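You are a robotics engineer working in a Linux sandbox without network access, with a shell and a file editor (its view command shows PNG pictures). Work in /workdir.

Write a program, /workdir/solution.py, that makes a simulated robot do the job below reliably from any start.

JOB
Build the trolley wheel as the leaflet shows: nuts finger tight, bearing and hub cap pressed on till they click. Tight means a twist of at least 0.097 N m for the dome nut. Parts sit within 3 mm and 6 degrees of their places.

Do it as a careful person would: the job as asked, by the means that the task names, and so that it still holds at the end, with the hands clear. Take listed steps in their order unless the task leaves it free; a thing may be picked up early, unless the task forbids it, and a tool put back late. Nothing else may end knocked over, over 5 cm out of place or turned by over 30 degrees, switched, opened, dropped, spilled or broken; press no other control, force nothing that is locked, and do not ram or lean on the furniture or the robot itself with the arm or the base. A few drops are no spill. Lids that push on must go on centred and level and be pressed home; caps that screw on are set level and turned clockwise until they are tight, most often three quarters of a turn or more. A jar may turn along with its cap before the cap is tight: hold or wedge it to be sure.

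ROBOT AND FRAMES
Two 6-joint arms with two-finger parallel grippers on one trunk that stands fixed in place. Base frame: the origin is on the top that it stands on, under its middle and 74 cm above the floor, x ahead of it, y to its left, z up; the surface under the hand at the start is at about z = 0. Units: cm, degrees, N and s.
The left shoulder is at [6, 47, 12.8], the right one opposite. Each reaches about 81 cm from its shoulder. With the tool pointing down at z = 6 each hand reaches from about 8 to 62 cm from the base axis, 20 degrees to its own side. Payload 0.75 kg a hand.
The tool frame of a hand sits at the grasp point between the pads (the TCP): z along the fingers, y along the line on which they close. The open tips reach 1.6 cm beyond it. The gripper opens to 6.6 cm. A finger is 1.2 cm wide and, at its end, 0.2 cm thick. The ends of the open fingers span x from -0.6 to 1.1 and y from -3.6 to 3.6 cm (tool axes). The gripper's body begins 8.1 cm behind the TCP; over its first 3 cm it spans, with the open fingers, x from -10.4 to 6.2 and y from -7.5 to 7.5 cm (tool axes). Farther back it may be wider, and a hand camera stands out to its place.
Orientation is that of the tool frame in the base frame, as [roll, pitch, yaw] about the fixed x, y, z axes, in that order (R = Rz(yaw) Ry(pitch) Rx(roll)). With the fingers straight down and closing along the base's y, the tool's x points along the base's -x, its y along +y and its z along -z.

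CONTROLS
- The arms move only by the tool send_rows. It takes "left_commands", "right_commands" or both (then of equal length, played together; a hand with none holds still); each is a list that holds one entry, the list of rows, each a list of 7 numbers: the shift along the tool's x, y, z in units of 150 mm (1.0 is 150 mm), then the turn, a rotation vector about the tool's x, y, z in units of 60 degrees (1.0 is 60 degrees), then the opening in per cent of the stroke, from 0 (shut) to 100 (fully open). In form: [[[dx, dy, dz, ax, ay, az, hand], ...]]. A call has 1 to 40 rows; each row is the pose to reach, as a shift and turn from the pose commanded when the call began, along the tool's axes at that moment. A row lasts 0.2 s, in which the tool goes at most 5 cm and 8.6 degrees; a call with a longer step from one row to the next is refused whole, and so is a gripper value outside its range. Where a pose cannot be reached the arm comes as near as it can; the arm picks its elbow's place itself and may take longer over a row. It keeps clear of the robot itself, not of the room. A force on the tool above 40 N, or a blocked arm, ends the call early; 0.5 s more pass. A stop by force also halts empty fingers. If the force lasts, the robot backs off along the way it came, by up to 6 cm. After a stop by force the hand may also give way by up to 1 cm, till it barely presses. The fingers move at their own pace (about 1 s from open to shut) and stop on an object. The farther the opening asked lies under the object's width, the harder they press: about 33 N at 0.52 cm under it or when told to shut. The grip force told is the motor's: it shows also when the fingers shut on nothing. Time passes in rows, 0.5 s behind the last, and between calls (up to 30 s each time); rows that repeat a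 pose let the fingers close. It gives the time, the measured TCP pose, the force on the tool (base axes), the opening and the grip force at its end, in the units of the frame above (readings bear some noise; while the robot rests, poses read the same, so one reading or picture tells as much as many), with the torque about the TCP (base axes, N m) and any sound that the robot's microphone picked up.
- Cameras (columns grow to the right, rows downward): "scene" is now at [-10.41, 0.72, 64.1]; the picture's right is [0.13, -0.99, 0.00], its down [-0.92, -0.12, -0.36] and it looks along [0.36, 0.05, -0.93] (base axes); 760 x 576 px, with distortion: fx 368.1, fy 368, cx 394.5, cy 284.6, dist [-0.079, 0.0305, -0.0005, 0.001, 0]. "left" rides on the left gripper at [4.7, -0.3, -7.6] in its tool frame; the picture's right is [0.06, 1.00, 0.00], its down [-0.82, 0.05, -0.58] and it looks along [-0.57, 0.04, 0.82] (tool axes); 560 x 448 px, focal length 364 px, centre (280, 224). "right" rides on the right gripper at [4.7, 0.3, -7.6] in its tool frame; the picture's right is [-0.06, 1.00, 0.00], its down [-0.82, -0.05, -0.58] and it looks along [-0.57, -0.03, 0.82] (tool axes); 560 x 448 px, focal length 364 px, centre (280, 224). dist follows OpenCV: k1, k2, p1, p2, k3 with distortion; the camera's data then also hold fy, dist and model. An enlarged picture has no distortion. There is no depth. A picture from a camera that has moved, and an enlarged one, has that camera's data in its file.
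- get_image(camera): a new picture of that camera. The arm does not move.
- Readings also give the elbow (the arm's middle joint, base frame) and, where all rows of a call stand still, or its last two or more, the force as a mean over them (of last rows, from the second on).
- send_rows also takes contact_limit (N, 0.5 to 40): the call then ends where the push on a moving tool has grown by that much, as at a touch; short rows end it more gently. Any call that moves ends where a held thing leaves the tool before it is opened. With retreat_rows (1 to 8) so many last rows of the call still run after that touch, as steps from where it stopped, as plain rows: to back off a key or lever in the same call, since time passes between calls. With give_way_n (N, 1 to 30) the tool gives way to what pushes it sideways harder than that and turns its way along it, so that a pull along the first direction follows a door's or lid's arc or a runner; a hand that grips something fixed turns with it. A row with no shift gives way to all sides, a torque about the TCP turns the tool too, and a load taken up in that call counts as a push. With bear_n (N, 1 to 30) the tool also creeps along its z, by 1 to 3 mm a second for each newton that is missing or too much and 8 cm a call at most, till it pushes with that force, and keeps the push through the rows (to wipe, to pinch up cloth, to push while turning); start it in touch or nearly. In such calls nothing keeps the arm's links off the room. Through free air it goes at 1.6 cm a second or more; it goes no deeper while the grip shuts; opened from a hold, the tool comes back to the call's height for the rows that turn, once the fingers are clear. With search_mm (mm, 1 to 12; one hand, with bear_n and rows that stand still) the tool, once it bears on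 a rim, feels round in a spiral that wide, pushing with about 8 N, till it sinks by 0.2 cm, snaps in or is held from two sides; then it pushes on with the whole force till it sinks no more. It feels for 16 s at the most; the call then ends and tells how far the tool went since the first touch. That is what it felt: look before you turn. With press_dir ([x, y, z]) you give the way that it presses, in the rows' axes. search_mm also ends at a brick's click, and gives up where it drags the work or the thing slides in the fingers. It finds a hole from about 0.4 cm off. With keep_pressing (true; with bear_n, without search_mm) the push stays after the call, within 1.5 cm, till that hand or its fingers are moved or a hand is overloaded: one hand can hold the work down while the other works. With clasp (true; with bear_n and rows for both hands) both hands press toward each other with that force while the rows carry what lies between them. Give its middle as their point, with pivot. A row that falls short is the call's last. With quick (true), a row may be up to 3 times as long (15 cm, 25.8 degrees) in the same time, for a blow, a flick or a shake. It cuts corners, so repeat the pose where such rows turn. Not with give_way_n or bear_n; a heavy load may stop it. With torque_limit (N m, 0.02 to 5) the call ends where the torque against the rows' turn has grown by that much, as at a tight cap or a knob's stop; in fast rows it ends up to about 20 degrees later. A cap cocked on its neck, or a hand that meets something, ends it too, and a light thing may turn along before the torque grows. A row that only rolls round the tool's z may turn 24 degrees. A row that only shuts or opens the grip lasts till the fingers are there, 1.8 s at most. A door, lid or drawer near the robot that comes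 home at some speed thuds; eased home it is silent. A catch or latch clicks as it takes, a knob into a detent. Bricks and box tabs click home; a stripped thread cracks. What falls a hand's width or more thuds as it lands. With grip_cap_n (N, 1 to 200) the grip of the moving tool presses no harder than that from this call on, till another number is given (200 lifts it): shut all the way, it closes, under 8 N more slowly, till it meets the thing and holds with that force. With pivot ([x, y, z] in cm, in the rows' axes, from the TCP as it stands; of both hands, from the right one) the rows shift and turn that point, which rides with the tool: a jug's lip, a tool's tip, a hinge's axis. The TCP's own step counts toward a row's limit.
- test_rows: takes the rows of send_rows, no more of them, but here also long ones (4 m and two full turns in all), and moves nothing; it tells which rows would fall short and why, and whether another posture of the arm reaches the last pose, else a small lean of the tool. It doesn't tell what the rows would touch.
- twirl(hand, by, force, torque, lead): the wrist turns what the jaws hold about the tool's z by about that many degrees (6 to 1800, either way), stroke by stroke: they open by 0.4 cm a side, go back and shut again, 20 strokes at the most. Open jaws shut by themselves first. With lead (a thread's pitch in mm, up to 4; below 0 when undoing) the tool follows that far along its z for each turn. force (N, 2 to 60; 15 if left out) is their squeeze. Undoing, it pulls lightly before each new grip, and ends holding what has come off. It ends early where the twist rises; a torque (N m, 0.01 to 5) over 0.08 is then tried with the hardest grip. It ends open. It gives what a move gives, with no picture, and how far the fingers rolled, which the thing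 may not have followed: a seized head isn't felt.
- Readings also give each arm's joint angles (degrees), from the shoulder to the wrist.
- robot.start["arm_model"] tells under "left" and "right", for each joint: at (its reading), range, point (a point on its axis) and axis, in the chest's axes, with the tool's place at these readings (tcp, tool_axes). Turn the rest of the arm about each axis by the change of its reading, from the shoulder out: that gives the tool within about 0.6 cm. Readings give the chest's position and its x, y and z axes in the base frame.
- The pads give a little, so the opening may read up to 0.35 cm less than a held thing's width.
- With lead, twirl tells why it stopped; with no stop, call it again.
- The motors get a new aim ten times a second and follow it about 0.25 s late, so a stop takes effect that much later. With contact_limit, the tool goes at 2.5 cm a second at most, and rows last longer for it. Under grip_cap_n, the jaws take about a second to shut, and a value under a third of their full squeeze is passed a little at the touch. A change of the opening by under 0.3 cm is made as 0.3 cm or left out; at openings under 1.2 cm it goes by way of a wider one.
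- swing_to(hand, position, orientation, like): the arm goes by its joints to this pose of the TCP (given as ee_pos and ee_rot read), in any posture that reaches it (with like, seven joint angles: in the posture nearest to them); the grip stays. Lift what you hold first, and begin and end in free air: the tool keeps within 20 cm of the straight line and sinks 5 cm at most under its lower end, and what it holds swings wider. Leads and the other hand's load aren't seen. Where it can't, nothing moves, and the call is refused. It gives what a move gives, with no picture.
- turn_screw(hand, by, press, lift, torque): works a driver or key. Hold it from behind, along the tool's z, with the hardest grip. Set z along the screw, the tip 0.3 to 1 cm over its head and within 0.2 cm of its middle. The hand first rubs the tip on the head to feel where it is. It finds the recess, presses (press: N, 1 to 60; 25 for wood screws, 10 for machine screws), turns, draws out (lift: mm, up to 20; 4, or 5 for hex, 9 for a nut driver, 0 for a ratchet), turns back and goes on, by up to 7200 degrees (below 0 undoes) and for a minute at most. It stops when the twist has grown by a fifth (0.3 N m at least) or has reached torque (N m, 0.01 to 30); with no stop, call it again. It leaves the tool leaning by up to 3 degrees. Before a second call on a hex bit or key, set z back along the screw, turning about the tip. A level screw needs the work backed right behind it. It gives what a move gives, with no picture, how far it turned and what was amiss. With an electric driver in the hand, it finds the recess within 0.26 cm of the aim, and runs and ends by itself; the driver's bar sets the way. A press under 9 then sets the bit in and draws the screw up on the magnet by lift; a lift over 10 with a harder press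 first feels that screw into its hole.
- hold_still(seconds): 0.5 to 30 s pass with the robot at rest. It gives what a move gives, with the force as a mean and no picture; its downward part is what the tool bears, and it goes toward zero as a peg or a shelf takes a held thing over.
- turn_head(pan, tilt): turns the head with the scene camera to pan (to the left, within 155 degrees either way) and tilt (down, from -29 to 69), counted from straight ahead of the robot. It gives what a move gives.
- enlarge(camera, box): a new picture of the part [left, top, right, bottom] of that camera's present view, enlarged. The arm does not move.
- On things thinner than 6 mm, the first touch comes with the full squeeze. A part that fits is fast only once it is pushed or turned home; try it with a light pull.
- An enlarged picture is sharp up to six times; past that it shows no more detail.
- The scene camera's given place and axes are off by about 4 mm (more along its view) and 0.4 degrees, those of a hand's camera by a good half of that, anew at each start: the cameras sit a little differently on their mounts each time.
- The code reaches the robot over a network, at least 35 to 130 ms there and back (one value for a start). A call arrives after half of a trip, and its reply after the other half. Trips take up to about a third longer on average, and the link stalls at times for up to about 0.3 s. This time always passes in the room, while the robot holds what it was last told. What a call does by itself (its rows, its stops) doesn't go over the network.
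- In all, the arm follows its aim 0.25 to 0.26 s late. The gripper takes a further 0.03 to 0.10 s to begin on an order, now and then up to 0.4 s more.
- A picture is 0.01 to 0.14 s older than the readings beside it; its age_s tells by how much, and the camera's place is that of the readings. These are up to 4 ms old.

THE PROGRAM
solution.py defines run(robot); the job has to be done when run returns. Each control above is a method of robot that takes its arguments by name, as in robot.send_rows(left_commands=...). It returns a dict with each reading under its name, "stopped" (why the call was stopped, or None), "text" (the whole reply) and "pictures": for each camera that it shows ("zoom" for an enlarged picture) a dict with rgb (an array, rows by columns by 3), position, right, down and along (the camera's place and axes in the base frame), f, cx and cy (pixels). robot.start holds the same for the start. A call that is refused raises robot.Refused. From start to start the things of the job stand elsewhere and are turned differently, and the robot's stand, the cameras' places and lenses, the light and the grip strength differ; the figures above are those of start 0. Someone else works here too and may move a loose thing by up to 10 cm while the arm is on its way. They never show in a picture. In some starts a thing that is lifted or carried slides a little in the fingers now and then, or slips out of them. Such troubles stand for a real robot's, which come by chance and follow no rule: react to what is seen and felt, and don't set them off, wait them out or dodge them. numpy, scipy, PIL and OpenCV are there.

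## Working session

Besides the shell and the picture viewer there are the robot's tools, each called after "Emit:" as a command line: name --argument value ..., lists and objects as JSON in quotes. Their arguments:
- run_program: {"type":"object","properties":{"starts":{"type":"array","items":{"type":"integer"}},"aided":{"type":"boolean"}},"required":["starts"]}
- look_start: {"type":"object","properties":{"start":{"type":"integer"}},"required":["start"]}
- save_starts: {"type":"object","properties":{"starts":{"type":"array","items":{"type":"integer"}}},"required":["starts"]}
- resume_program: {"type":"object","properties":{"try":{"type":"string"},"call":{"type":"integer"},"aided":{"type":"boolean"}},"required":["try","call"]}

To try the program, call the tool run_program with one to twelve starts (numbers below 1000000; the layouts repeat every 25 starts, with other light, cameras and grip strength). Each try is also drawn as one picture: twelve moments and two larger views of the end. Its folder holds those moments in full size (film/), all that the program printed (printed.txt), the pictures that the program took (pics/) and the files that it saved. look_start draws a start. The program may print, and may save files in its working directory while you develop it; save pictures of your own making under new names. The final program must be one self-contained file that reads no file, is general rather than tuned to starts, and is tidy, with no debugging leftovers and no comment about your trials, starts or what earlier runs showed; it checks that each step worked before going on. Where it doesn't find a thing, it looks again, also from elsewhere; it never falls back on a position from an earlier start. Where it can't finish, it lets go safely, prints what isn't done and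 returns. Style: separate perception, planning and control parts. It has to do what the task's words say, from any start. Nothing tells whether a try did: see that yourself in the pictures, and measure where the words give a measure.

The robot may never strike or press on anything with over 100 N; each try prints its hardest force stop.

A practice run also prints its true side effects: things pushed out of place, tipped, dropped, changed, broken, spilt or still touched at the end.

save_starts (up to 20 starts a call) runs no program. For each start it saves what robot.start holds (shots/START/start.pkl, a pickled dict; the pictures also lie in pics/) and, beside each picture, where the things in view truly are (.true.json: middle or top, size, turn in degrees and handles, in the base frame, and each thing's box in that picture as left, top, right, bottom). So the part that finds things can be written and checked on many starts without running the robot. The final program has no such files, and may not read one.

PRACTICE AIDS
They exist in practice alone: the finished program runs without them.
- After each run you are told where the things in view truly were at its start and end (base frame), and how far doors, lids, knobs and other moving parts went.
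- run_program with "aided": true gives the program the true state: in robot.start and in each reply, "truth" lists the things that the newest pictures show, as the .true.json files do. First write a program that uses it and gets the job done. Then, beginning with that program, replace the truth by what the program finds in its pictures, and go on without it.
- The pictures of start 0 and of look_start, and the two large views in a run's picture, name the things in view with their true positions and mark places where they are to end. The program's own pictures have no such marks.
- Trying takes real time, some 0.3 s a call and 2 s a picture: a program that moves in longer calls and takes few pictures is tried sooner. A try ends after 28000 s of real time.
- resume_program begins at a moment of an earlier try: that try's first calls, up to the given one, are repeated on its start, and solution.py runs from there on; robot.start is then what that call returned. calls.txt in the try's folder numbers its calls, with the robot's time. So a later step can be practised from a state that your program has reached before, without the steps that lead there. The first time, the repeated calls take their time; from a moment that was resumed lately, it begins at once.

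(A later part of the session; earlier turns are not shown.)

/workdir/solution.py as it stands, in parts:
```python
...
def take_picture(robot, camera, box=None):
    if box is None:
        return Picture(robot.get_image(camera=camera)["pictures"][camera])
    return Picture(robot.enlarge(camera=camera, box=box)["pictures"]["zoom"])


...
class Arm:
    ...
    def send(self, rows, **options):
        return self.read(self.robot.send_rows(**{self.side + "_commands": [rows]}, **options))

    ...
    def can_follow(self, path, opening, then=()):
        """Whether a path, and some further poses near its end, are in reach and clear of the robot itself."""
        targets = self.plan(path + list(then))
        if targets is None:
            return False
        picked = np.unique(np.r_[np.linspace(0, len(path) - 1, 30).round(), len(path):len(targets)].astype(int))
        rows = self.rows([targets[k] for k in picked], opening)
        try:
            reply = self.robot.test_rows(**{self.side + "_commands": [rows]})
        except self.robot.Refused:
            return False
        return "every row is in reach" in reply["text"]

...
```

Emit:
run_program --starts '[406,408,411,413,414,415,417,419,420,421,423,424]'

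```text
start 406: the program ran to its end; ended at 1190 s after 814 calls; force stops 0; side effects: none; picture: runs/078_start406/film.png
truly, at the start (base frame, cm): studded rim half middle [14.9, 1.1, 3.0], turned -30.0 degrees; trolley tyre middle [12.1, 26.6, 2.5], turned -112.0 degrees; outer rim half middle [22.8, -22.8, 2.0], turned -70.0 degrees; spacer tube middle [29.7, -35.7, 3.4], turned -68.0 degrees; dome nut middle [2.2, -11.9, 0.9], turned -110.0 degrees; dome nut middle [-0.2, -8.6, 0.9], turned -106.0 degrees; dome nut middle [1.8, -20.5, 0.9], turned -69.0 degrees; dome nut middle [11.3, -22.1, 0.9], turned -105.0 degrees; wheel bearing middle [10.8, -13.2, 0.4], turned -60.0 degrees; hub cap middle [2.9, -26.1, 0.7], turned -85.0 degrees; peg block middle [29.7, -35.7, 1.2], turned -68.0 degrees; leaflet middle [44.9, 10.9, 13.3], turned -84.0 degrees
truly, at the end (base frame, cm): studded rim half middle [15.5, 1.1, 3.0], turned -31.0 degrees; trolley tyre middle [15.6, 1.2, 2.6], turned -133.0 degrees; outer rim half middle [15.5, 1.2, 4.6], turned -31.0 degrees; spacer tube middle [15.5, 1.1, 3.3], turned 74.0 degrees; dome nut middle [17.5, 4.5, 6.1], turned 31.0 degrees; dome nut middle [13.5, -2.2, 6.1], turned 167.0 degrees; dome nut middle [12.2, 3.2, 6.1], turned 109.0 degrees; dome nut middle [18.8, -0.9, 6.1], turned -57.0 degrees; wheel bearing middle [15.5, 1.2, 6.2], turned -37.0 degrees; hub cap middle [15.5, 1.2, 6.2], turned -79.0 degrees; peg block middle [29.7, -35.7, 1.2], turned -68.0 degrees; leaflet middle [44.9, 10.9, 13.3], turned -84.0 degrees
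Dome nut 1 is tightened with about 0.15 N m.
Dome nut 2 is tightened with about 0.17 N m.
Dome nut 3 is tightened with about 0.19 N m.
Dome nut 4 is tightened with about 0.26 N m.
The wheel is built.

start 408: the program ran to its end; ended at 1121 s after 796 calls; force stops 0; side effects: none; picture: runs/078_start408/film.png
truly, at the start (base frame, cm): studded rim half middle [15.4, -2.2, 3.0], turned -34.0 degrees; trolley tyre middle [19.4, 21.8, 2.5], turned -91.0 degrees; outer rim half middle [23.6, -20.8, 2.0], turned -75.0 degrees; spacer tube middle [20.5, -35.7, 3.4], turned -103.0 degrees; dome nut middle [7.0, -18.8, 0.9], turned -106.0 degrees; dome nut middle [2.1, -13.6, 0.9], turned -115.0 degrees; dome nut middle [11.2, -20.4, 0.9], turned -81.0 degrees; dome nut middle [2.5, -30.6, 0.9], turned -128.0 degrees; wheel bearing middle [0.9, -9.4, 0.4], turned -80.0 degrees; hub cap middle [7.7, -32.4, 0.7], turned -74.0 degrees; peg block middle [20.5, -35.7, 1.2], turned -103.0 degrees
truly, at the end (base frame, cm): studded rim half middle [15.5, -2.6, 3.0], turned -35.0 degrees; trolley tyre middle [15.5, -2.6, 2.6], turned -133.0 degrees; outer rim half middle [15.6, -2.7, 4.6], turned -35.0 degrees; spacer tube middle [15.6, -2.6, 3.3], turned -41.0 degrees; dome nut middle [17.8, 0.6, 6.1], turned 11.0 degrees; dome nut middle [13.3, -5.8, 6.1], turned 136.0 degrees; dome nut middle [12.4, -0.3, 6.1], turned 46.0 degrees; dome nut middle [18.7, -4.9, 6.1], turned -127.0 degrees; wheel bearing middle [15.6, -2.7, 6.2], turned -146.0 degrees; hub cap middle [15.6, -2.7, 6.2], turned -56.0 degrees; peg block middle [20.6, -35.7, 1.2], turned -103.0 degrees; leaflet middle [47.3, -8.1, 13.3], turned -76.0 degrees
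Dome nut 1 is tightened with about 0.34 N m.
Dome nut 2 is tightened with about 0.20 N m.
Dome nut 3 is tightened with about 0.20 N m.
Dome nut 4 is tightened with about 0.16 N m.
The wheel is built.

start 411: the program ran to its end; ended at 1094 s after 725 calls; force stops 0; side effects: none; picture: runs/078_start411/film.png
truly, at the start (base frame, cm): studded rim half middle [15.5, 1.5, 3.0], turned 117.0 degrees; trolley tyre middle [5.0, -22.8, 2.5], turned 74.0 degrees; outer rim half middle [5.4, 21.5, 2.0], turned 130.0 degrees; spacer tube middle [-5.0, 34.6, 3.4], turned 89.0 degrees; dome nut middle [23.9, 16.3, 0.9], turned 96.0 degrees; dome nut middle [27.1, 21.1, 0.9], turned 86.0 degrees; dome nut middle [32.4, 26.2, 0.9], turned 85.0 degrees; dome nut middle [28.4, 30.7, 0.9], turned 92.0 degrees; wheel bearing middle [19.0, 18.4, 0.4], turned 81.0 degrees; hub cap middle [20.2, 30.1, 0.7], turned 73.0 degrees
truly, at the end (base frame, cm): studded rim half middle [16.6, 2.6, 3.0], turned 115.0 degrees; trolley tyre middle [16.7, 2.5, 2.6], turned 70.0 degrees; outer rim half middle [16.7, 2.6, 4.6], turned 115.0 degrees; spacer tube middle [16.7, 2.6, 3.3], turned 67.0 degrees; dome nut middle [18.2, -1.0, 6.1], turned -106.0 degrees; dome nut middle [15.0, 6.1, 6.1], turned 172.0 degrees; dome nut middle [13.1, 1.0, 6.1], turned 167.0 degrees; dome nut middle [20.2, 4.2, 6.1], turned -109.0 degrees; wheel bearing middle [16.7, 2.6, 6.2], turned 36.0 degrees; hub cap middle [16.7, 2.6, 6.2], turned 99.0 degrees; peg block middle [-5.0, 34.6, 1.2], turned 89.0 degrees
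Dome nut 1 is tightened with about 0.18 N m.
Dome nut 2 is tightened with about 0.15 N m.
Dome nut 3 is tightened with about 0.33 N m.
Dome nut 4 is tightened with about 0.17 N m.
The wheel is built.

start 413: the program ran to its end; ended at 1164 s after 789 calls; force stops 0; side effects: none; picture: runs/078_start413/film.png
truly, at the start (base frame, cm): studded rim half middle [21.4, -3.0, 3.0], turned -77.0 degrees; trolley tyre middle [16.9, 27.3, 2.5], turned -120.0 degrees; outer rim half middle [28.4, -20.0, 2.0], turned -49.0 degrees; spacer tube middle [36.7, -34.4, 3.4], turned -101.0 degrees; dome nut middle [8.8, -9.9, 0.9], turned -90.0 degrees; dome nut middle [-0.7, -19.7, 0.9], turned -127.0 degrees; dome nut middle [16.8, -31.8, 0.9], turned -63.0 degrees; dome nut middle [11.0, -35.8, 0.9], turned -116.0 degrees; wheel bearing middle [15.3, -20.2, 0.4], turned -125.0 degrees; hub cap middle [9.0, -20.4, 0.7], turned -121.0 degrees; peg block middle [36.7, -34.4, 1.2], turned -101.0 degrees
truly, at the end (base frame, cm): studded rim half middle [21.4, -3.6, 3.0], turned -79.0 degrees; trolley tyre middle [21.5, -3.6, 2.6], turned -111.0 degrees; outer rim half middle [21.4, -3.5, 4.6], turned -79.0 degrees; spacer tube middle [21.4, -3.5, 3.3], turned -12.0 degrees; dome nut middle [22.1, -7.4, 6.1], turned -61.0 degrees; dome nut middle [20.7, 0.3, 6.1], turned -32.0 degrees; dome nut middle [25.2, -2.8, 6.1], turned 27.0 degrees; dome nut middle [17.6, -4.3, 6.1], turned 46.0 degrees; wheel bearing middle [21.4, -3.5, 6.2], turned -139.0 degrees; hub cap middle [21.4, -3.5, 6.2], turned -147.0 degrees; peg block middle [36.7, -34.4, 1.2], turned -101.0 degrees
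Dome nut 1 is tightened with about 0.23 N m.
Dome nut 2 is tightened with about 0.18 N m.
Dome nut 3 is tightened with about 0.18 N m.
Dome nut 4 is tightened with about 0.19 N m.
The wheel is built.

start 414: the program ran to its end; ended at 1253 s after 895 calls; force stops 0; side effects: none; picture: runs/078_start414/film.png
truly, at the start (base frame, cm): studded rim half middle [13.1, 0.0, 3.0], turned -8.0 degrees; trolley tyre middle [14.4, 23.5, 2.5], turned -98.0 degrees; outer rim half middle [22.2, -15.6, 2.0], turned -80.0 degrees; spacer tube middle [26.4, -34.1, 3.4], turned -78.0 degrees; dome nut middle [1.3, -6.9, 0.9], turned -99.0 degrees; dome nut middle [-2.2, -19.0, 0.9], turned -102.0 degrees; dome nut middle [6.5, -30.8, 0.9], turned -78.0 degrees; dome nut middle [8.5, -35.8, 0.9], turned -87.0 degrees; wheel bearing middle [8.5, -20.2, 0.4], turned -56.0 degrees; hub cap middle [11.2, -28.7, 0.7], turned -83.0 degrees; peg block middle [26.4, -34.1, 1.2], turned -78.0 degrees; leaflet middle [46.0, -6.4, 13.3], turned -88.0 degrees
truly, at the end (base frame, cm): studded rim half middle [14.6, -3.4, 3.0], turned -13.0 degrees; trolley tyre middle [14.6, -3.4, 2.6], turned -107.0 degrees; outer rim half middle [14.6, -3.4, 4.6], turned -103.0 degrees; spacer tube middle [14.5, -3.4, 3.3], turned 20.0 degrees; dome nut middle [13.7, -7.2, 6.1], turned -177.0 degrees; dome nut middle [15.4, 0.4, 6.1], turned 34.0 degrees; dome nut middle [10.8, -2.5, 6.1], turned 112.0 degrees; dome nut middle [18.4, -4.2, 6.1], turned 19.0 degrees; wheel bearing middle [14.6, -3.4, 6.2], turned -20.0 degrees; hub cap middle [14.6, -3.4, 6.2], turned -37.0 degrees; peg block middle [26.4, -34.1, 1.2], turned -78.0 degrees; leaflet middle [46.0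, -6.4, 13.3], turned -88.0 degrees
Dome nut 1 is tightened with about 0.20 N m.
Dome nut 2 is tightened with about 0.19 N m.
Dome nut 3 is tightened with about 0.21 N m.
Dome nut 4 is tightened with about 0.20 N m.
The wheel is built.

start 415: the program ran to its end; ended at 1067 s after 764 calls; force stops 0; side effects: none; picture: runs/078_start415/film.png
truly, at the start (base frame, cm): studded rim half middle [18.4, -0.6, 3.0], turned -67.0 degrees; trolley tyre middle [25.0, 29.4, 2.5], turned -88.0 degrees; outer rim half middle [22.5, -22.2, 2.0], turned -18.0 degrees; spacer tube middle [32.5, -35.5, 3.4], turned -64.0 degrees; dome nut middle [12.7, -16.0, 0.9], turned -108.0 degrees; dome nut middle [4.7, -17.9, 0.9], turned -87.0 degrees; dome nut middle [3.4, -14.3, 0.9], turned -101.0 degrees; dome nut middle [9.2, -24.4, 0.9], turned -129.0 degrees; wheel bearing middle [5.4, -7.2, 0.4], turned -56.0 degrees; hub cap middle [9.4, -32.3, 0.7], turned -75.0 degrees; leaflet middle [44.9, -8.0, 13.3], turned -90.0 degrees; peg block middle [32.5, -35.5, 1.2], turned -64.0 degrees
truly, at the end (base frame, cm): studded rim half middle [18.2, -1.1, 3.0], turned -70.0 degrees; trolley tyre middle [18.3, -1.1, 2.6], turned 162.0 degrees; outer rim half middle [18.2, -1.1, 4.6], turned 20.0 degrees; spacer tube middle [18.2, -1.1, 3.3], turned 36.0 degrees; dome nut middle [14.5, -2.4, 6.1], turned 124.0 degrees; dome nut middle [16.9, 2.6, 6.1], turned 37.0 degrees; dome nut middle [19.5, -4.8, 6.1], turned -117.0 degrees; dome nut middle [21.9, 0.2, 6.1], turned -40.0 degrees; wheel bearing middle [18.2, -1.1, 6.2], turned -133.0 degrees; hub cap middle [18.2, -1.1, 6.2], turned -110.0 degrees; peg block middle [32.5, -35.5, 1.2], turned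 -64.0 degrees; leaflet middle [44.9, -8.0, 13.3], turned -90.0 degrees
Dome nut 1 is tightened with about 0.21 N m.
Dome nut 2 is tightened with about 0.22 N m.
Dome nut 3 is tightened with about 0.16 N m.
Dome nut 4 is tightened with about 0.26 N m.
The wheel is built.

start 417: the program ran to its end; ended at 1294 s after 835 calls; force stops 0; side effects: none; picture: runs/078_start417/film.png
truly, at the start (base frame, cm): studded rim half middle [22.4, -1.2, 3.0], turned -68.0 degrees; trolley tyre middle [20.9, 27.1, 2.5], turned -56.0 degrees; outer rim half middle [32.3, -21.6, 2.0], turned -77.0 degrees; spacer tube middle [26.2, -33.5, 3.4], turned -68.0 degrees; dome nut middle [4.7, -5.5, 0.9], turned -75.0 degrees; dome nut middle [16.4, -27.1, 0.9], turned -110.0 degrees; dome nut middle [-0.6, -21.3, 0.9], turned -99.0 degrees; dome nut middle [9.0, -18.0, 0.9], turned -120.0 degrees; wheel bearing middle [12.5, -12.2, 0.4], turned -66.0 degrees; hub cap middle [18.7, -19.5, 0.7], turned -128.0 degrees; peg block middle [26.2, -33.5, 1.2], turned -68.0 degrees; leaflet middle [50.7, 10.5, 13.3], turned -91.0 degrees
truly, at the end (base frame, cm): studded rim half middle [21.7, -1.6, 3.0], turned -72.0 degrees; trolley tyre middle [21.7, -1.5, 2.6], turned -45.0 degrees; outer rim half middle [21.7, -1.5, 4.6], turned 18.0 degrees; spacer tube middle [21.7, -1.6, 3.3], turned -39.0 degrees; dome nut middle [22.9, -5.3, 6.1], turned -42.0 degrees; dome nut middle [25.4, -0.4, 6.1], turned -26.0 degrees; dome nut middle [18.0, -2.8, 6.1], turned 128.0 degrees; dome nut middle [20.5, 2.1, 6.1], turned 37.0 degrees; wheel bearing middle [21.7, -1.5, 6.2], turned -81.0 degrees; hub cap middle [21.7, -1.5, 6.2], turned -129.0 degrees;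 peg block middle [26.1, -33.6, 1.2], turned -68.0 degrees; leaflet middle [50.7, 10.5, 13.3], turned -91.0 degrees
Dome nut 1 is tightened with about 0.16 N m.
Dome nut 2 is tightened with about 0.20 N m.
Dome nut 3 is tightened with about 0.23 N m.
Dome nut 4 is tightened with about 0.22 N m.
The wheel is built.

start 419: the program ran to its end; ended at 1260 s after 823 calls; force stops 0; side effects: none; picture: runs/078_start419/film.png
truly, at the start (base frame, cm): studded rim half middle [15.4, 4.2, 3.0], turned -57.0 degrees; trolley tyre middle [12.4, 24.9, 2.5], turned -95.0 degrees; outer rim half middle [32.5, -21.7, 2.0], turned -33.0 degrees; hub cap middle [0.0, -16.8, 0.7], turned -58.0 degrees
truly, at the end (base frame, cm): studded rim half middle [16.9, 3.3, 3.0], turned -65.0 degrees; trolley tyre middle [16.9, 3.3, 2.6], turned -146.0 degrees; outer rim half middle [17.0, 3.3, 4.6], turned -65.0 degrees; spacer tube middle [17.0, 3.3, 3.3], turned -95.0 degrees; dome nut middle [15.3, 6.8, 6.1], turned 99.0 degrees; dome nut middle [18.6, -0.2, 6.1], turned -49.0 degrees; dome nut middle [20.4, 5.0, 6.1], turned -18.0 degrees; dome nut middle [13.4, 1.6, 6.1], turned 47.0 degrees; wheel bearing middle [17.0, 3.3, 6.2], turned -84.0 degrees; hub cap middle [17.0, 3.3, 6.2], turned -90.0 degrees
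Dome nut 1 is tightened with about 0.19 N m.
Dome nut 2 is tightened with about 0.21 N m.
Dome nut 3 is tightened with about 0.29 N m.
Dome nut 4 is tightened with about 0.22 N m.
The wheel is built.

start 420: the program ran to its end; ended at 1072 s after 752 calls; force stops 0; side effects: none; picture: runs/078_start420/film.png
truly, at the start (base frame, cm): studded rim half middle [20.2, -4.1, 3.0], turned -62.0 degrees; trolley tyre middle [20.4, 23.5, 2.5], turned -58.0 degrees; outer rim half middle [23.6, -22.4, 2.0], turned -50.0 degrees; spacer tube middle [20.0, -39.0, 3.4], turned -74.0 degrees; dome nut middle [6.2, -11.0, 0.9], turned -64.0 degrees; dome nut middle [0.7, -10.2, 0.9], turned -67.0 degrees; dome nut middle [7.4, -19.7, 0.9], turned -97.0 degrees; dome nut middle [12.4, -37.0, 0.9], turned -73.0 degrees; wheel bearing middle [11.2, -21.0, 0.4], turned -95.0 degrees; hub cap middle [10.1, -31.0, 0.7], turned -79.0 degrees; peg block middle [20.0, -39.0, 1.2], turned -74.0 degrees
truly, at the end (base frame, cm): studded rim half middle [20.0, -5.3, 3.0], turned -64.0 degrees; trolley tyre middle [20.0, -5.3, 2.6], turned -69.0 degrees; outer rim half middle [20.1, -5.3, 4.6], turned -64.0 degrees; spacer tube middle [20.1, -5.3, 3.3], turned -34.0 degrees; dome nut middle [18.3, -1.8, 6.1], turned -139.0 degrees; dome nut middle [21.7, -8.9, 6.1], turned -112.0 degrees; dome nut middle [16.5, -7.1, 6.1], turned 43.0 degrees; dome nut middle [23.5, -3.6, 6.1], turned 71.0 degrees; wheel bearing middle [20.1, -5.3, 6.2], turned -100.0 degrees; hub cap middle [20.1, -5.3, 6.2], turned -81.0 degrees; peg block middle [20.0, -39.0, 1.2], turned -74.0 degrees
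Dome nut 1 is tightened with about 0.22 N m.
Dome nut 2 is tightened with about 0.22 N m.
Dome nut 3 is tightened with about 0.24 N m.
Dome nut 4 is tightened with about 0.28 N m.
The wheel is built.

start 421: the program ran to its end; ended at 1006 s after 727 calls; force stops 0; side effects: none; picture: runs/078_start421/film.png
truly, at the start (base frame, cm): studded rim half middle [18.4, -4.2, 3.0], turned -67.0 degrees; trolley tyre middle [18.9, 21.9, 2.5], turned -96.0 degrees; outer rim half middle [24.9, -21.7, 2.0], turned -40.0 degrees; spacer tube middle [28.7, -36.5, 3.4], turned -126.0 degrees; dome nut middle [4.2, -13.8, 0.9], turned -60.0 degrees; dome nut middle [-0.9, -13.3, 0.9], turned -76.0 degrees; dome nut middle [12.5, -24.2, 0.9], turned -68.0 degrees; dome nut middle [2.9, -27.0, 0.9], turned -80.0 degrees; wheel bearing middle [8.4, -17.4, 0.4], turned -110.0 degrees; hub cap middle [7.4, -26.5, 0.7], turned -85.0 degrees; peg block middle [28.7, -36.5, 1.2], turned -126.0 degrees
truly, at the end (base frame, cm): studded rim half middle [18.4, -5.1, 3.0], turned -69.0 degrees; trolley tyre middle [18.4, -5.1, 2.6], turned -77.0 degrees; outer rim half middle [18.5, -5.1, 4.6], turned -69.0 degrees; spacer tube middle [18.4, -5.1, 3.3], turned -55.0 degrees; dome nut middle [17.0, -1.4, 6.1], turned 100.0 degrees; dome nut middle [19.8, -8.7, 6.1], turned -2.0 degrees; dome nut middle [14.8, -6.5, 6.1], turned 108.0 degrees; dome nut middle [22.0, -3.7, 6.1], turned 84.0 degrees; wheel bearing middle [18.5, -5.1, 6.2], turned -130.0 degrees; hub cap middle [18.5, -5.1, 6.2], turned -106.0 degrees; peg block middle [28.7, -36.5, 1.2], turned -126.0 degrees
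Dome nut 1 is tightened with about 0.17 N m.
Dome nut 2 is tightened with about 0.16 N m.
Dome nut 3 is tightened with about 0.16 N m.
Dome nut 4 is tightened with about 0.17 N m.
The wheel is built.

start 423: the program ran to its end; ended at 1030 s after 708 calls; force stops 0; side effects: none; picture: runs/078_start423/film.png
truly, at the start (base frame, cm): studded rim half middle [21.3, -1.9, 3.0], turned -9.0 degrees; trolley tyre middle [8.3, 20.7, 2.5], turned -88.0 degrees; outer rim half middle [25.6, -21.0, 2.0], turned -67.0 degrees; spacer tube middle [31.2, -34.9, 3.4], turned -90.0 degrees; dome nut middle [12.7, -21.9, 0.9], turned -100.0 degrees; dome nut middle [0.3, -19.0, 0.9], turned -60.0 degrees; dome nut middle [12.4, -17.2, 0.9], turned -94.0 degrees; dome nut middle [3.1, -24.5, 0.9], turned -78.0 degrees; wheel bearing middle [7.4, -12.2, 0.4], turned -88.0 degrees; hub cap middle [8.2, -30.1, 0.7], turned -107.0 degrees; leaflet middle [48.4, -5.2, 13.3], turned -93.0 degrees; peg block middle [31.2, -34.9, 1.2], turned -90.0 degrees
truly, at the end (base frame, cm): studded rim half middle [21.2, -2.1, 3.0], turned -12.0 degrees; trolley tyre middle [21.2, -2.0, 2.6], turned -82.0 degrees; outer rim half middle [21.2, -2.0, 4.6], turned -11.0 degrees; spacer tube middle [21.3, -2.1, 3.3], turned -21.0 degrees; dome nut middle [25.1, -2.9, 6.1], turned -55.0 degrees; dome nut middle [20.4, -5.9, 6.1], turned 22.0 degrees; dome nut middle [22.0, 1.8, 6.1], turned 36.0 degrees; dome nut middle [17.4, -1.3, 6.1], turned 130.0 degrees; wheel bearing middle [21.2, -2.0, 6.2], turned -142.0 degrees; hub cap middle [21.2, -2.0, 6.2], turned -156.0 degrees; peg block middle [31.2, -34.9, 1.2], turned -90.0 degrees
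Dome nut 1 is tightened with about 0.22 N m.
Dome nut 2 is tightened with about 0.16 N m.
Dome nut 3 is tightened with about 0.15 N m.
Dome nut 4 is tightened with about 0.21 N m.
The wheel is built.

start 424: the program ran to its end; ended at 1095 s after 779 calls; force stops 0; side effects: none; picture: runs/078_start424/film.png
truly, at the start (base frame, cm): studded rim half middle [21.6, -1.7, 3.0], turned -61.0 degrees; trolley tyre middle [16.5, 26.3, 2.5], turned -69.0 degrees; outer rim half middle [25.5, -20.0, 2.0], turned -30.0 degrees; spacer tube middle [29.8, -37.9, 3.4], turned -63.0 degrees; dome nut middle [7.9, -2.7, 0.9], turned -61.0 degrees; dome nut middle [8.8, -20.0, 0.9], turned -94.0 degrees; dome nut middle [13.3, -14.1, 0.9], turned -61.0 degrees; dome nut middle [12.4, -18.0, 0.9], turned -84.0 degrees; wheel bearing middle [5.9, -9.6, 0.4], turned -78.0 degrees; hub cap middle [3.1, -27.6, 0.7], turned -62.0 degrees; peg block middle [29.8, -37.9, 1.2], turned -63.0 degrees
truly, at the end (base frame, cm): studded rim half middle [21.8, -2.2, 3.0], turned -62.0 degrees; trolley tyre middle [21.9, -2.2, 2.6], turned -40.0 degrees; outer rim half middle [21.9, -2.2, 4.6], turned 28.0 degrees; spacer tube middle [21.9, -2.2, 3.3], turned 30.0 degrees; dome nut middle [23.6, -5.7, 6.1], turned 58.0 degrees; dome nut middle [25.3, -0.4, 6.1], turned -17.0 degrees; dome nut middle [20.0, 1.2, 6.1], turned 131.0 degrees; dome nut middle [18.4, -4.0, 6.1], turned 121.0 degrees; wheel bearing middle [21.9, -2.2, 6.2], turned -94.0 degrees; hub cap middle [21.9, -2.2, 6.2], turned -85.0 degrees; peg block middle [29.7, -37.9, 1.2], turned -63.0 degrees
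Dome nut 1 is tightened with about 0.19 N m.
Dome nut 2 is tightened with about 0.27 N m.
Dome nut 3 is tightened with about 0.27 N m.
Dome nut 4 is tightened with about 0.21 N m.
The wheel is built.
```

```bash
cd /workdir && cmp solution.py dev/final_v4.py && cmp solution.py runs/078_start424/solution.py && echo same; for d in runs/078_start*; do for c in $(grep hold_still $d/calls.txt | awk '{print $1}' | head -n -1); do echo "${d#*start}:$c $(sed -n "$((c-12)),$((c))p" $d/calls.txt | awk '{printf "%s ", $4}' | sed 's/send_rows/S/g; s/test_rows/T/g; s/enlarge/E/g; s/get_image/I/g')"; done; done
```

```text
same
406:396 S S S S I E S S I E S S hold_still 
411:659 S S S S S S S S S T S E hold_still 
414:58 S E T S E S S S S S S S hold_still 
414:412 S S S S S S S S S S S S hold_still 
417:101 S S E T S E S S E S S S hold_still 
420:62 S S S S S S T S S E T S hold_still 
421:88 S S T S E E T S E T S I hold_still 
424:52 E E E E E T S S I T S I hold_still 
```

View /workdir/runs/078_start424/film.png

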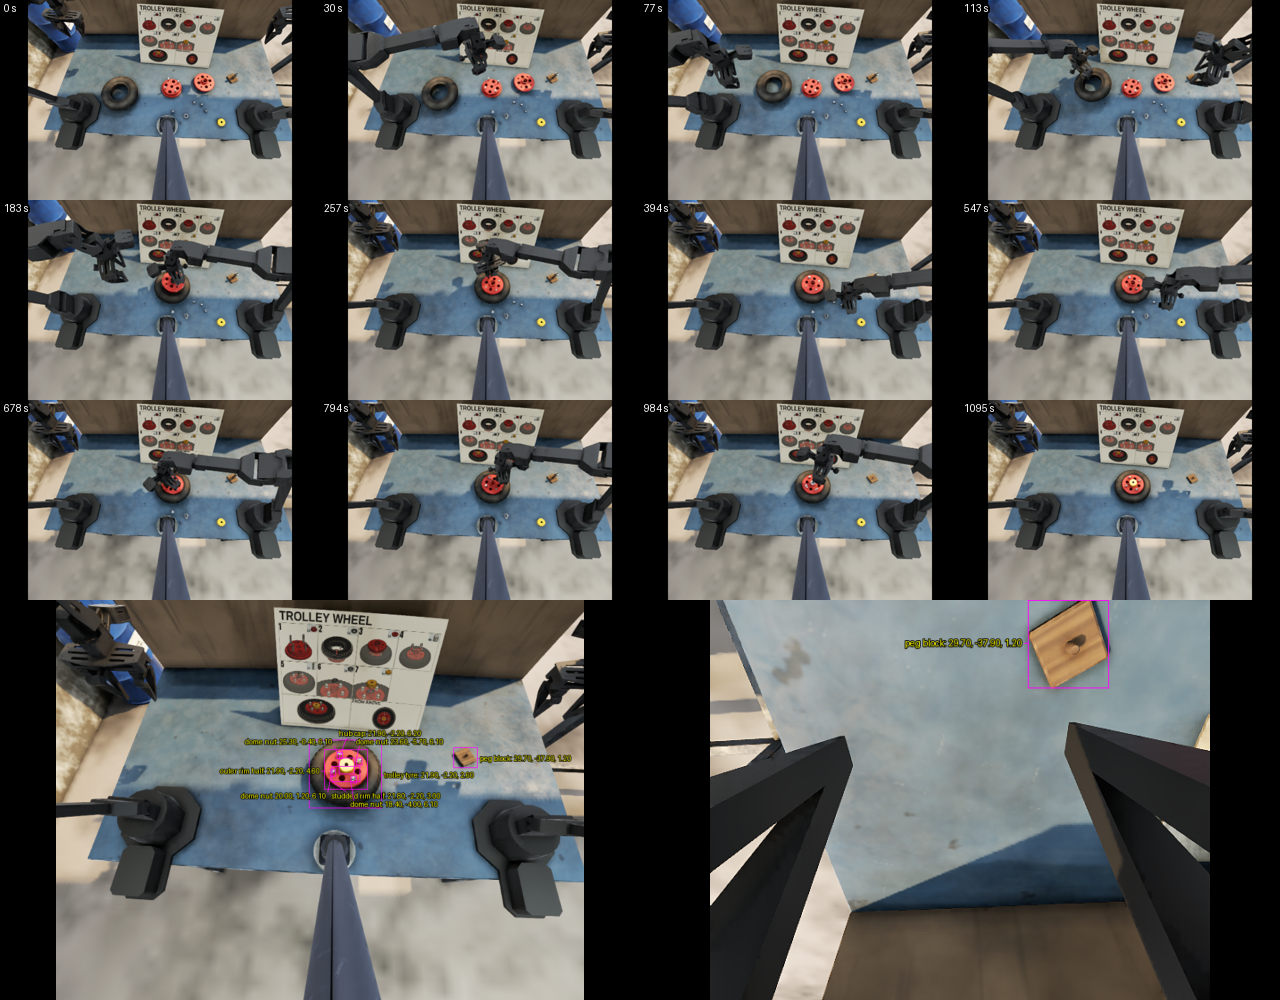

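```bash
cd /workdir && cmp solution.py dev/final_v4.py && echo same && wc -l solution.py && ls -d runs/*start4[0-9][0-9] && for d in $(ls -d runs/*start4[0-9][0-9]); do echo "=== $d"; ls $d | tr '\n' ' '; echo; cat $d/printed.txt; done
```

```text
same
2204 solution.py
runs/077_start400
runs/077_start401
runs/077_start402
runs/077_start403
runs/077_start404
runs/077_start405
runs/077_start407
runs/077_start409
runs/077_start410
runs/078_start406
runs/078_start408
runs/078_start411
runs/078_start413
runs/078_start414
runs/078_start415
runs/078_start417
runs/078_start419
runs/078_start420
runs/078_start421
runs/078_start423
runs/078_start424
=== runs/077_start400
calls.txt ck.pkl film film.png keep.pkl notes.txt pics printed.txt solution.py 
Dome nut 1 is tightened with about 0.22 N m.
Dome nut 2 is tightened with about 0.24 N m.
Dome nut 3 is tightened with about 0.16 N m.
Dome nut 4 is tightened with about 0.21 N m.
The wheel is built.
=== runs/077_start401
calls.txt ck.pkl film film.png keep.pkl notes.txt pics printed.txt solution.py 
Dome nut 1 is tightened with about 0.21 N m.
Dome nut 2 is tightened with about 0.23 N m.
Dome nut 3 is tightened with about 0.23 N m.
Dome nut 4 is tightened with about 0.23 N m.
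The wheel is built.
=== runs/077_start402
calls.txt ck.pkl film film.png keep.pkl notes.txt pics printed.txt solution.py 
Dome nut 1 is tightened with about 0.20 N m.
Dome nut 2 is tightened with about 0.30 N m.
Dome nut 3 is tightened with about 0.21 N m.
Dome nut 4 is tightened with about 0.25 N m.
The wheel is built.
=== runs/077_start403
calls.txt ck.pkl film film.png keep.pkl notes.txt pics printed.txt solution.py 
Dome nut 1 is tightened with about 0.19 N m.
Dome nut 2 is tightened with about 0.28 N m.
Dome nut 3 is tightened with about 0.20 N m.
Dome nut 4 is tightened with about 0.17 N m.
The wheel is built.
=== runs/077_start404
calls.txt ck.pkl film film.png keep.pkl notes.txt pics printed.txt solution.py 
Dome nut 1 is tightened with about 0.21 N m.
Dome nut 2 is tightened with about 0.20 N m.
Dome nut 3 is tightened with about 0.18 N m.
Dome nut 4 is tightened with about 0.22 N m.
The wheel is built.
=== runs/077_start405
calls.txt ck.pkl film film.png keep.pkl notes.txt pics printed.txt solution.py 
Dome nut 1 is tightened with about 0.16 N m.
Dome nut 2 is tightened with about 0.24 N m.
Dome nut 3 is tightened with about 0.14 N m.
Dome nut 4 is tightened with about 0.18 N m.
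The wheel is built.
=== runs/077_start407
calls.txt ck.pkl film film.png keep.pkl notes.txt pics printed.txt solution.py 
Dome nut 1 is tightened with about 0.22 N m.
Dome nut 2 is tightened with about 0.17 N m.
Dome nut 3 is tightened with about 0.22 N m.
Dome nut 4 is tightened with about 0.22 N m.
The wheel is built.
=== runs/077_start409
calls.txt ck.pkl film film.png keep.pkl notes.txt pics printed.txt solution.py 
Dome nut 1 is tightened with about 0.18 N m.
Dome nut 2 is tightened with about 0.24 N m.
Dome nut 3 is tightened with about 0.24 N m.
Dome nut 4 is tightened with about 0.28 N m.
The wheel is built.
=== runs/077_start410
calls.txt ck.pkl film film.png keep.pkl notes.txt pics printed.txt solution.py 
Dome nut 1 is tightened with about 0.18 N m.
Dome nut 2 is tightened with about 0.15 N m.
Dome nut 3 is tightened with about 0.16 N m.
Dome nut 4 is tightened with about 0.23 N m.
The wheel is built.
=== runs/078_start406
calls.txt film film.png pics printed.txt solution.py 
Dome nut 1 is tightened with about 0.15 N m.
Dome nut 2 is tightened with about 0.17 N m.
Dome nut 3 is tightened with about 0.19 N m.
Dome nut 4 is tightened with about 0.26 N m.
The wheel is built.
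=== runs/078_start408
calls.txt film film.png pics printed.txt solution.py 
Dome nut 1 is tightened with about 0.34 N m.
Dome nut 2 is tightened with about 0.20 N m.
Dome nut 3 is tightened with about 0.20 N m.
Dome nut 4 is tightened with about 0.16 N m.
The wheel is built.
=== runs/078_start411
calls.txt film film.png pics printed.txt solution.py 
Dome nut 1 is tightened with about 0.18 N m.
Dome nut 2 is tightened with about 0.15 N m.
Dome nut 3 is tightened with about 0.33 N m.
Dome nut 4 is tightened with about 0.17 N m.
The wheel is built.
=== runs/078_start413
calls.txt film film.png pics printed.txt solution.py 
Dome nut 1 is tightened with about 0.23 N m.
Dome nut 2 is tightened with about 0.18 N m.
Dome nut 3 is tightened with about 0.18 N m.
Dome nut 4 is tightened with about 0.19 N m.
The wheel is built.
=== runs/078_start414
calls.txt film film.png pics printed.txt solution.py 
Dome nut 1 is tightened with about 0.20 N m.
Dome nut 2 is tightened with about 0.19 N m.
Dome nut 3 is tightened with about 0.21 N m.
Dome nut 4 is tightened with about 0.20 N m.
The wheel is built.
=== runs/078_start415
calls.txt film film.png pics printed.txt solution.py 
Dome nut 1 is tightened with about 0.21 N m.
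Dome nut 2 is tightened with about 0.22 N m.
Dome nut 3 is tightened with about 0.16 N m.
Dome nut 4 is tightened with about 0.26 N m.
The wheel is built.
=== runs/078_start417
calls.txt film film.png pics printed.txt solution.py 
Dome nut 1 is tightened with about 0.16 N m.
Dome nut 2 is tightened with about 0.20 N m.
Dome nut 3 is tightened with about 0.23 N m.
Dome nut 4 is tightened with about 0.22 N m.
The wheel is built.
=== runs/078_start419
calls.txt film film.png pics printed.txt solution.py 
Dome nut 1 is tightened with about 0.19 N m.
Dome nut 2 is tightened with about 0.21 N m.
Dome nut 3 is tightened with about 0.29 N m.
Dome nut 4 is tightened with about 0.22 N m.
The wheel is built.
=== runs/078_start420
calls.txt film film.png pics printed.txt solution.py 
Dome nut 1 is tightened with about 0.22 N m.
Dome nut 2 is tightened with about 0.22 N m.
Dome nut 3 is tightened with about 0.24 N m.
Dome nut 4 is tightened with about 0.28 N m.
The wheel is built.
=== runs/078_start421
calls.txt film film.png pics printed.txt solution.py 
Dome nut 1 is tightened with about 0.17 N m.
Dome nut 2 is tightened with about 0.16 N m.
Dome nut 3 is tightened with about 0.16 N m.
Dome nut 4 is tightened with about 0.17 N m.
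The wheel is built.
=== runs/078_start423
calls.txt film film.png pics printed.txt solution.py 
Dome nut 1 is tightened with about 0.22 N m.
Dome nut 2 is tightened with about 0.16 N m.
Dome nut 3 is tightened with about 0.15 N m.
Dome nut 4 is tightened with about 0.21 N m.
The wheel is built.
=== runs/078_start424
calls.txt film film.png pics printed.txt solution.py 
Dome nut 1 is tightened with about 0.19 N m.
Dome nut 2 is tightened with about 0.27 N m.
Dome nut 3 is tightened with about 0.27 N m.
Dome nut 4 is tightened with about 0.21 N m.
The wheel is built.
```

```bash
cd /workdir && d=$(ls -d runs/*start414 | tail -1); wc -l $d/calls.txt; head -30 $d/calls.txt | cut -c1-220; ls $d/pics | head -100 | tr '\n' ' '; echo; grep -n "again\|def run\|def attempt\|print(" solution.py | head -60
```

```text
895 runs/078_start414/calls.txt
1 0.8 s swing_to
2 2.6 s send_rows
3 3.3 s swing_to
4 6.1 s send_rows
5 6.1 s get_image
6 6.3 s test_rows
7 10.9 s send_rows
8 13.2 s send_rows
9 13.3 s get_image
10 13.8 s enlarge
11 15.1 s test_rows
12 16.4 s send_rows
13 16.5 s enlarge
14 17.7 s test_rows
15 20.3 s send_rows
16 20.3 s enlarge
17 26.1 s send_rows
18 28.1 s send_rows
19 28.2 s test_rows
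20 32.8 s send_rows
21 34.9 s send_rows
22 35.0 s get_image
23 35.4 s enlarge
24 36.7 s test_rows
25 40.1 s send_rows
26 40.1 s enlarge
27 46.0 s send_rows
28 48.1 s send_rows
29 48.2 s get_image
30 48.3 s enlarge
000_left.json 000_left.png 000_right.json 000_right.png 000_scene.json 000_scene.png 006_scene.json 006_scene.png 011_right.json 011_right.png 012_zoom.json 012_zoom.png 015_zoom.json 015_zoom.png 019_zoom.json 019_zoom.png 027_left.json 027_left.png 028_zoom.json 028_zoom.png 032_zoom.json 032_zoom.png 036_scene.json 036_scene.png 037_zoom.json 037_zoom.png 038_zoom.json 038_zoom.png 039_zoom.json 039_zoom.png 040_zoom.json 040_zoom.png 041_zoom.json 041_zoom.png 042_zoom.json 042_zoom.png 043_zoom.json 043_zoom.png 044_zoom.json 044_zoom.png 045_zoom.json 045_zoom.png 046_zoom.json 046_zoom.png 047_zoom.json 047_zoom.png 048_zoom.json 048_zoom.png 049_zoom.json 049_zoom.png 050_zoom.json 050_zoom.png 056_zoom.json 056_zoom.png 059_zoom.json 059_zoom.png 083_zoom.json 083_zoom.png 086_zoom.json 086_zoom.png 104_left.json 104_left.png 107_left.json 107_left.png 119_zoom.json 119_zoom.png 122_zoom.json 122_zoom.png 126_zoom.json 126_zoom.png 135_zoom.json 135_zoom.png 136_zoom.json 136_zoom.png 140_zoom.json 140_zoom.png 143_right.json 143_right.png 157_zoom.json 157_zoom.png 160_zoom.json 160_zoom.png 163_zoom.json 163_zoom.png 171_zoom.json 171_zoom.png 182_zoom.json 182_zoom.png 189_zoom.json 189_zoom.png 193_zoom.json 193_zoom.png 194_zoom.json 194_zoom.png 197_zoom.json 197_zoom.png 227_zoom.json 227_zoom.png 228_zoom.json 228_zoom.png 
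779:    upright at a known height, and from one part being seen again at the same spot."""
808:    def learn(self, angles, place, level, depth_error, flat, again):
810:        `flat` says that the fit also tells tilt and yaw; `again` that it was the last part seen."""
819:        if not again or np.linalg.norm(misses(self.state)[:2]) > 1.5:
832:            return again and self.learn(angles, place, level, depth_error, flat, False)
1240:        Gives the twist against it at the end."""
1450:    def sight(self, arm, kind, guess, spread, again=False):
1452:        `again` says that the arm has just seen the same part from elsewhere."""
1466:        level_fits = arm.calibration.learn(arm.angles, fit.place, level, depth_error, flat, again)
1474:    def sight_wheel(self, arm, spread=3.0, again=False):
1476:        before, seen = self.wheel, self.sight(arm, self.stage, self.wheel, spread, again)
1515:            self.sight_wheel(arm, again=twist != 0)
1574:        seen = self.sight(arm, kind, part, 1.0, again=True)
1756:            print("The wheel is built.")
1758:            print("Stopped: %s. Not done: %s." % (failure, ", ".join(name for name, _ in steps)))
1762:            print("The hands could not be parked: %s." % failure)
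1766:    def attempt(self, step):
1828:        quarter turns against it. Gives the tool's pose for that."""
2023:    def run_down(self, arm, anchor, window, height):
2106:        print("Dome nut %d is tightened with about %.2f N m." % (sum(self.nuts.values()), twist))
2200:            print("The %s is down on its seat, but no click was heard." % kind.name)
2203:def run(robot):
```

```bash
cd /workdir && sed -n 1735,1830p solution.py; for s in 406 408 411 413 414 415 417 419 420 421 423 424; do echo "$s: $(ls runs/078_start$s/pics | grep scene.png | tr '\n' ' ') calls $(wc -l < runs/078_start$s/calls.txt) $(tail -1 runs/078_start$s/calls.txt)"; done
```

```text
PRESS_OPENINGS = {TUBE: 0.9, BEARING: 1.5, CAP: 2.2}
ATTEMPTS = 8


def sits_right(part, aside, above):
    """Whether a pose, taken from a part's seat, is centred, low and level."""
    return part is not None and np.linalg.norm(part[:2, 3]) < aside and part[2, 3] < above and tilt_of(part) < 3


class Builder(Bench):
    def build(self):
        """Takes the leaflet's steps in order, as far as they succeed."""
        steps = [("finding the parts", self.prepare), ("the studded half", self.make_room), ("the tyre", self.fit_tyre),
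                 ("the outer half", self.fit_outer_half), ("the dome nuts", self.fit_nut),
                 ("the spacer tube", self.fit_tube), ("the bearing", lambda: self.fit_pressed(BEARING)),
                 ("the hub cap", lambda: self.fit_pressed(CAP))]
        try:
            while steps:
                self.attempt(steps[0][1])
                if steps[0][1] != self.fit_nut or sum(self.nuts.values()) == len(STUD_PLACES):
                    steps.pop(0)
            print("The wheel is built.")
        except Failure as failure:
            print("Stopped: %s. Not done: %s." % (failure, ", ".join(name for name, _ in steps)))
        try:
            self.attempt(self.clear_hands)
        except Failure as failure:
            print("The hands could not be parked: %s." % failure)
            if self.load:
                self.load.arm.let_go()

    def attempt(self, step):
        """Runs a step; after a failure it puts things in order and starts the step afresh."""
        self.shunned, failure = [], None
        for _ in range(ATTEMPTS):
            self.tried = []
            try:
                if failure:
                    self.recover(failure)
                return step()
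            except (Failure, self.robot.Refused) as error:
                failure = error
                self.shunned += self.tried[-1:]
        raise Failure(failure)

    def recover(self, failure):
        """Clears the hands, and the wheel of a part that has fallen on it, and makes sure where the wheel is."""
        self.clear_hands()
        if self.astray and self.astray[0] in DISCS:
            self.retrieve(*self.astray)
        if isinstance(failure, WheelLost):
            self.find_wheel()
        elif self.astray:
            self.look_over_wheel(self.witness)
        if self.astray and self.stage is STUDDED:
            self.make_room(10.0)
        self.astray = None

    def prepare(self):
        self.find_wheel()
        for arm in sorted(self.arms, key=lambda arm: arm.reach(self.wheel[:3, 3])):
            self.calibrate(arm)
        self.survey()

    def make_room(self, most=4.0):
        """Shifts the studded half a little if the tyre would meet the mast or a loose part, or be out of reach."""
        here, posts = self.wheel[:3, 3] * [1, 1, 0], self.obstacles(self.wheel[:3, 3])

        def cost(shift):
            cramped = 11.0 - clearance((here + shift)[None], posts)
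            too_far = max(arm.reach(here + shift) for arm in self.arms) - 59.0
            return np.linalg.norm(shift) + 5 * max(0.0, cramped) + 5 * max(0.0, too_far)

        shifts = [way * direction(angle) for way in (0, *np.arange(1.5, most)) for angle in range(0, 360, 15)]
        shift = min(shifts, key=cost)
        if np.linalg.norm(shift) > 0:
            arm = self.arm_for(here)
            self.look_over_wheel(arm)
            self.grab(arm, STUDDED, self.wheel)
            self.wheel = pose(shift) @ self.wheel
            self.set_down(self.wheel, 0.0)

    # ---- the large parts, guided by the other hand's camera ----
    def watch(self, eye):
        """Places a hand so that it sees the wheel from the side, clear of the other hand."""
        target = apply(self.wheel, 4 * UP)
        facing = eye.bearing(target)
        views = [((38 - distance) / 4 + (pitch + 20) / 20, eye.viewpoint(target, facing, distance, pitch, angle))
                 for distance in (38, 34, 30) for pitch, angle in ((-20, 27), (-5, 40))]
        eye.travel(self.choose(eye, views, FULL_OPENING, 20)[0], 20, opening=FULL_OPENING)

    def carry_watched(self, hover, offset, tolerance):
        """Brings the load to `hover` above the table, centred on the wheel and turned by `offset` and some
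        quarter turns against it. Gives the tool's pose for that."""
        load = self.load
        arm, kind, eye = load.arm, load.kind, self.other(load.arm)
406: 000_scene.png 006_scene.png 036_scene.png  calls 814 814 1189.6 s send_rows
408: 000_scene.png 003_scene.png 034_scene.png  calls 796 796 1120.8 s send_rows
411: 000_scene.png 006_scene.png 036_scene.png  calls 725 725 1093.7 s send_rows
413: 000_scene.png 006_scene.png 035_scene.png  calls 789 789 1164.2 s send_rows
414: 000_scene.png 006_scene.png 036_scene.png  calls 895 895 1252.7 s send_rows
415: 000_scene.png 007_scene.png 037_scene.png  calls 764 764 1067.1 s send_rows
417: 000_scene.png 006_scene.png 036_scene.png  calls 835 835 1293.8 s send_rows
419: 000_scene.png 006_scene.png 040_scene.png  calls 823 823 1260.2 s send_rows
420: 000_scene.png 006_scene.png 035_scene.png  calls 752 752 1072.4 s send_rows
421: 000_scene.png 005_scene.png 035_scene.png 116_scene.png  calls 727 727 1005.9 s send_rows
423: 000_scene.png 008_scene.png 038_scene.png  calls 708 708 1030.0 s send_rows
424: 000_scene.png 006_scene.png 036_scene.png 077_scene.png  calls 779 779 1095.3 s send_rows
```

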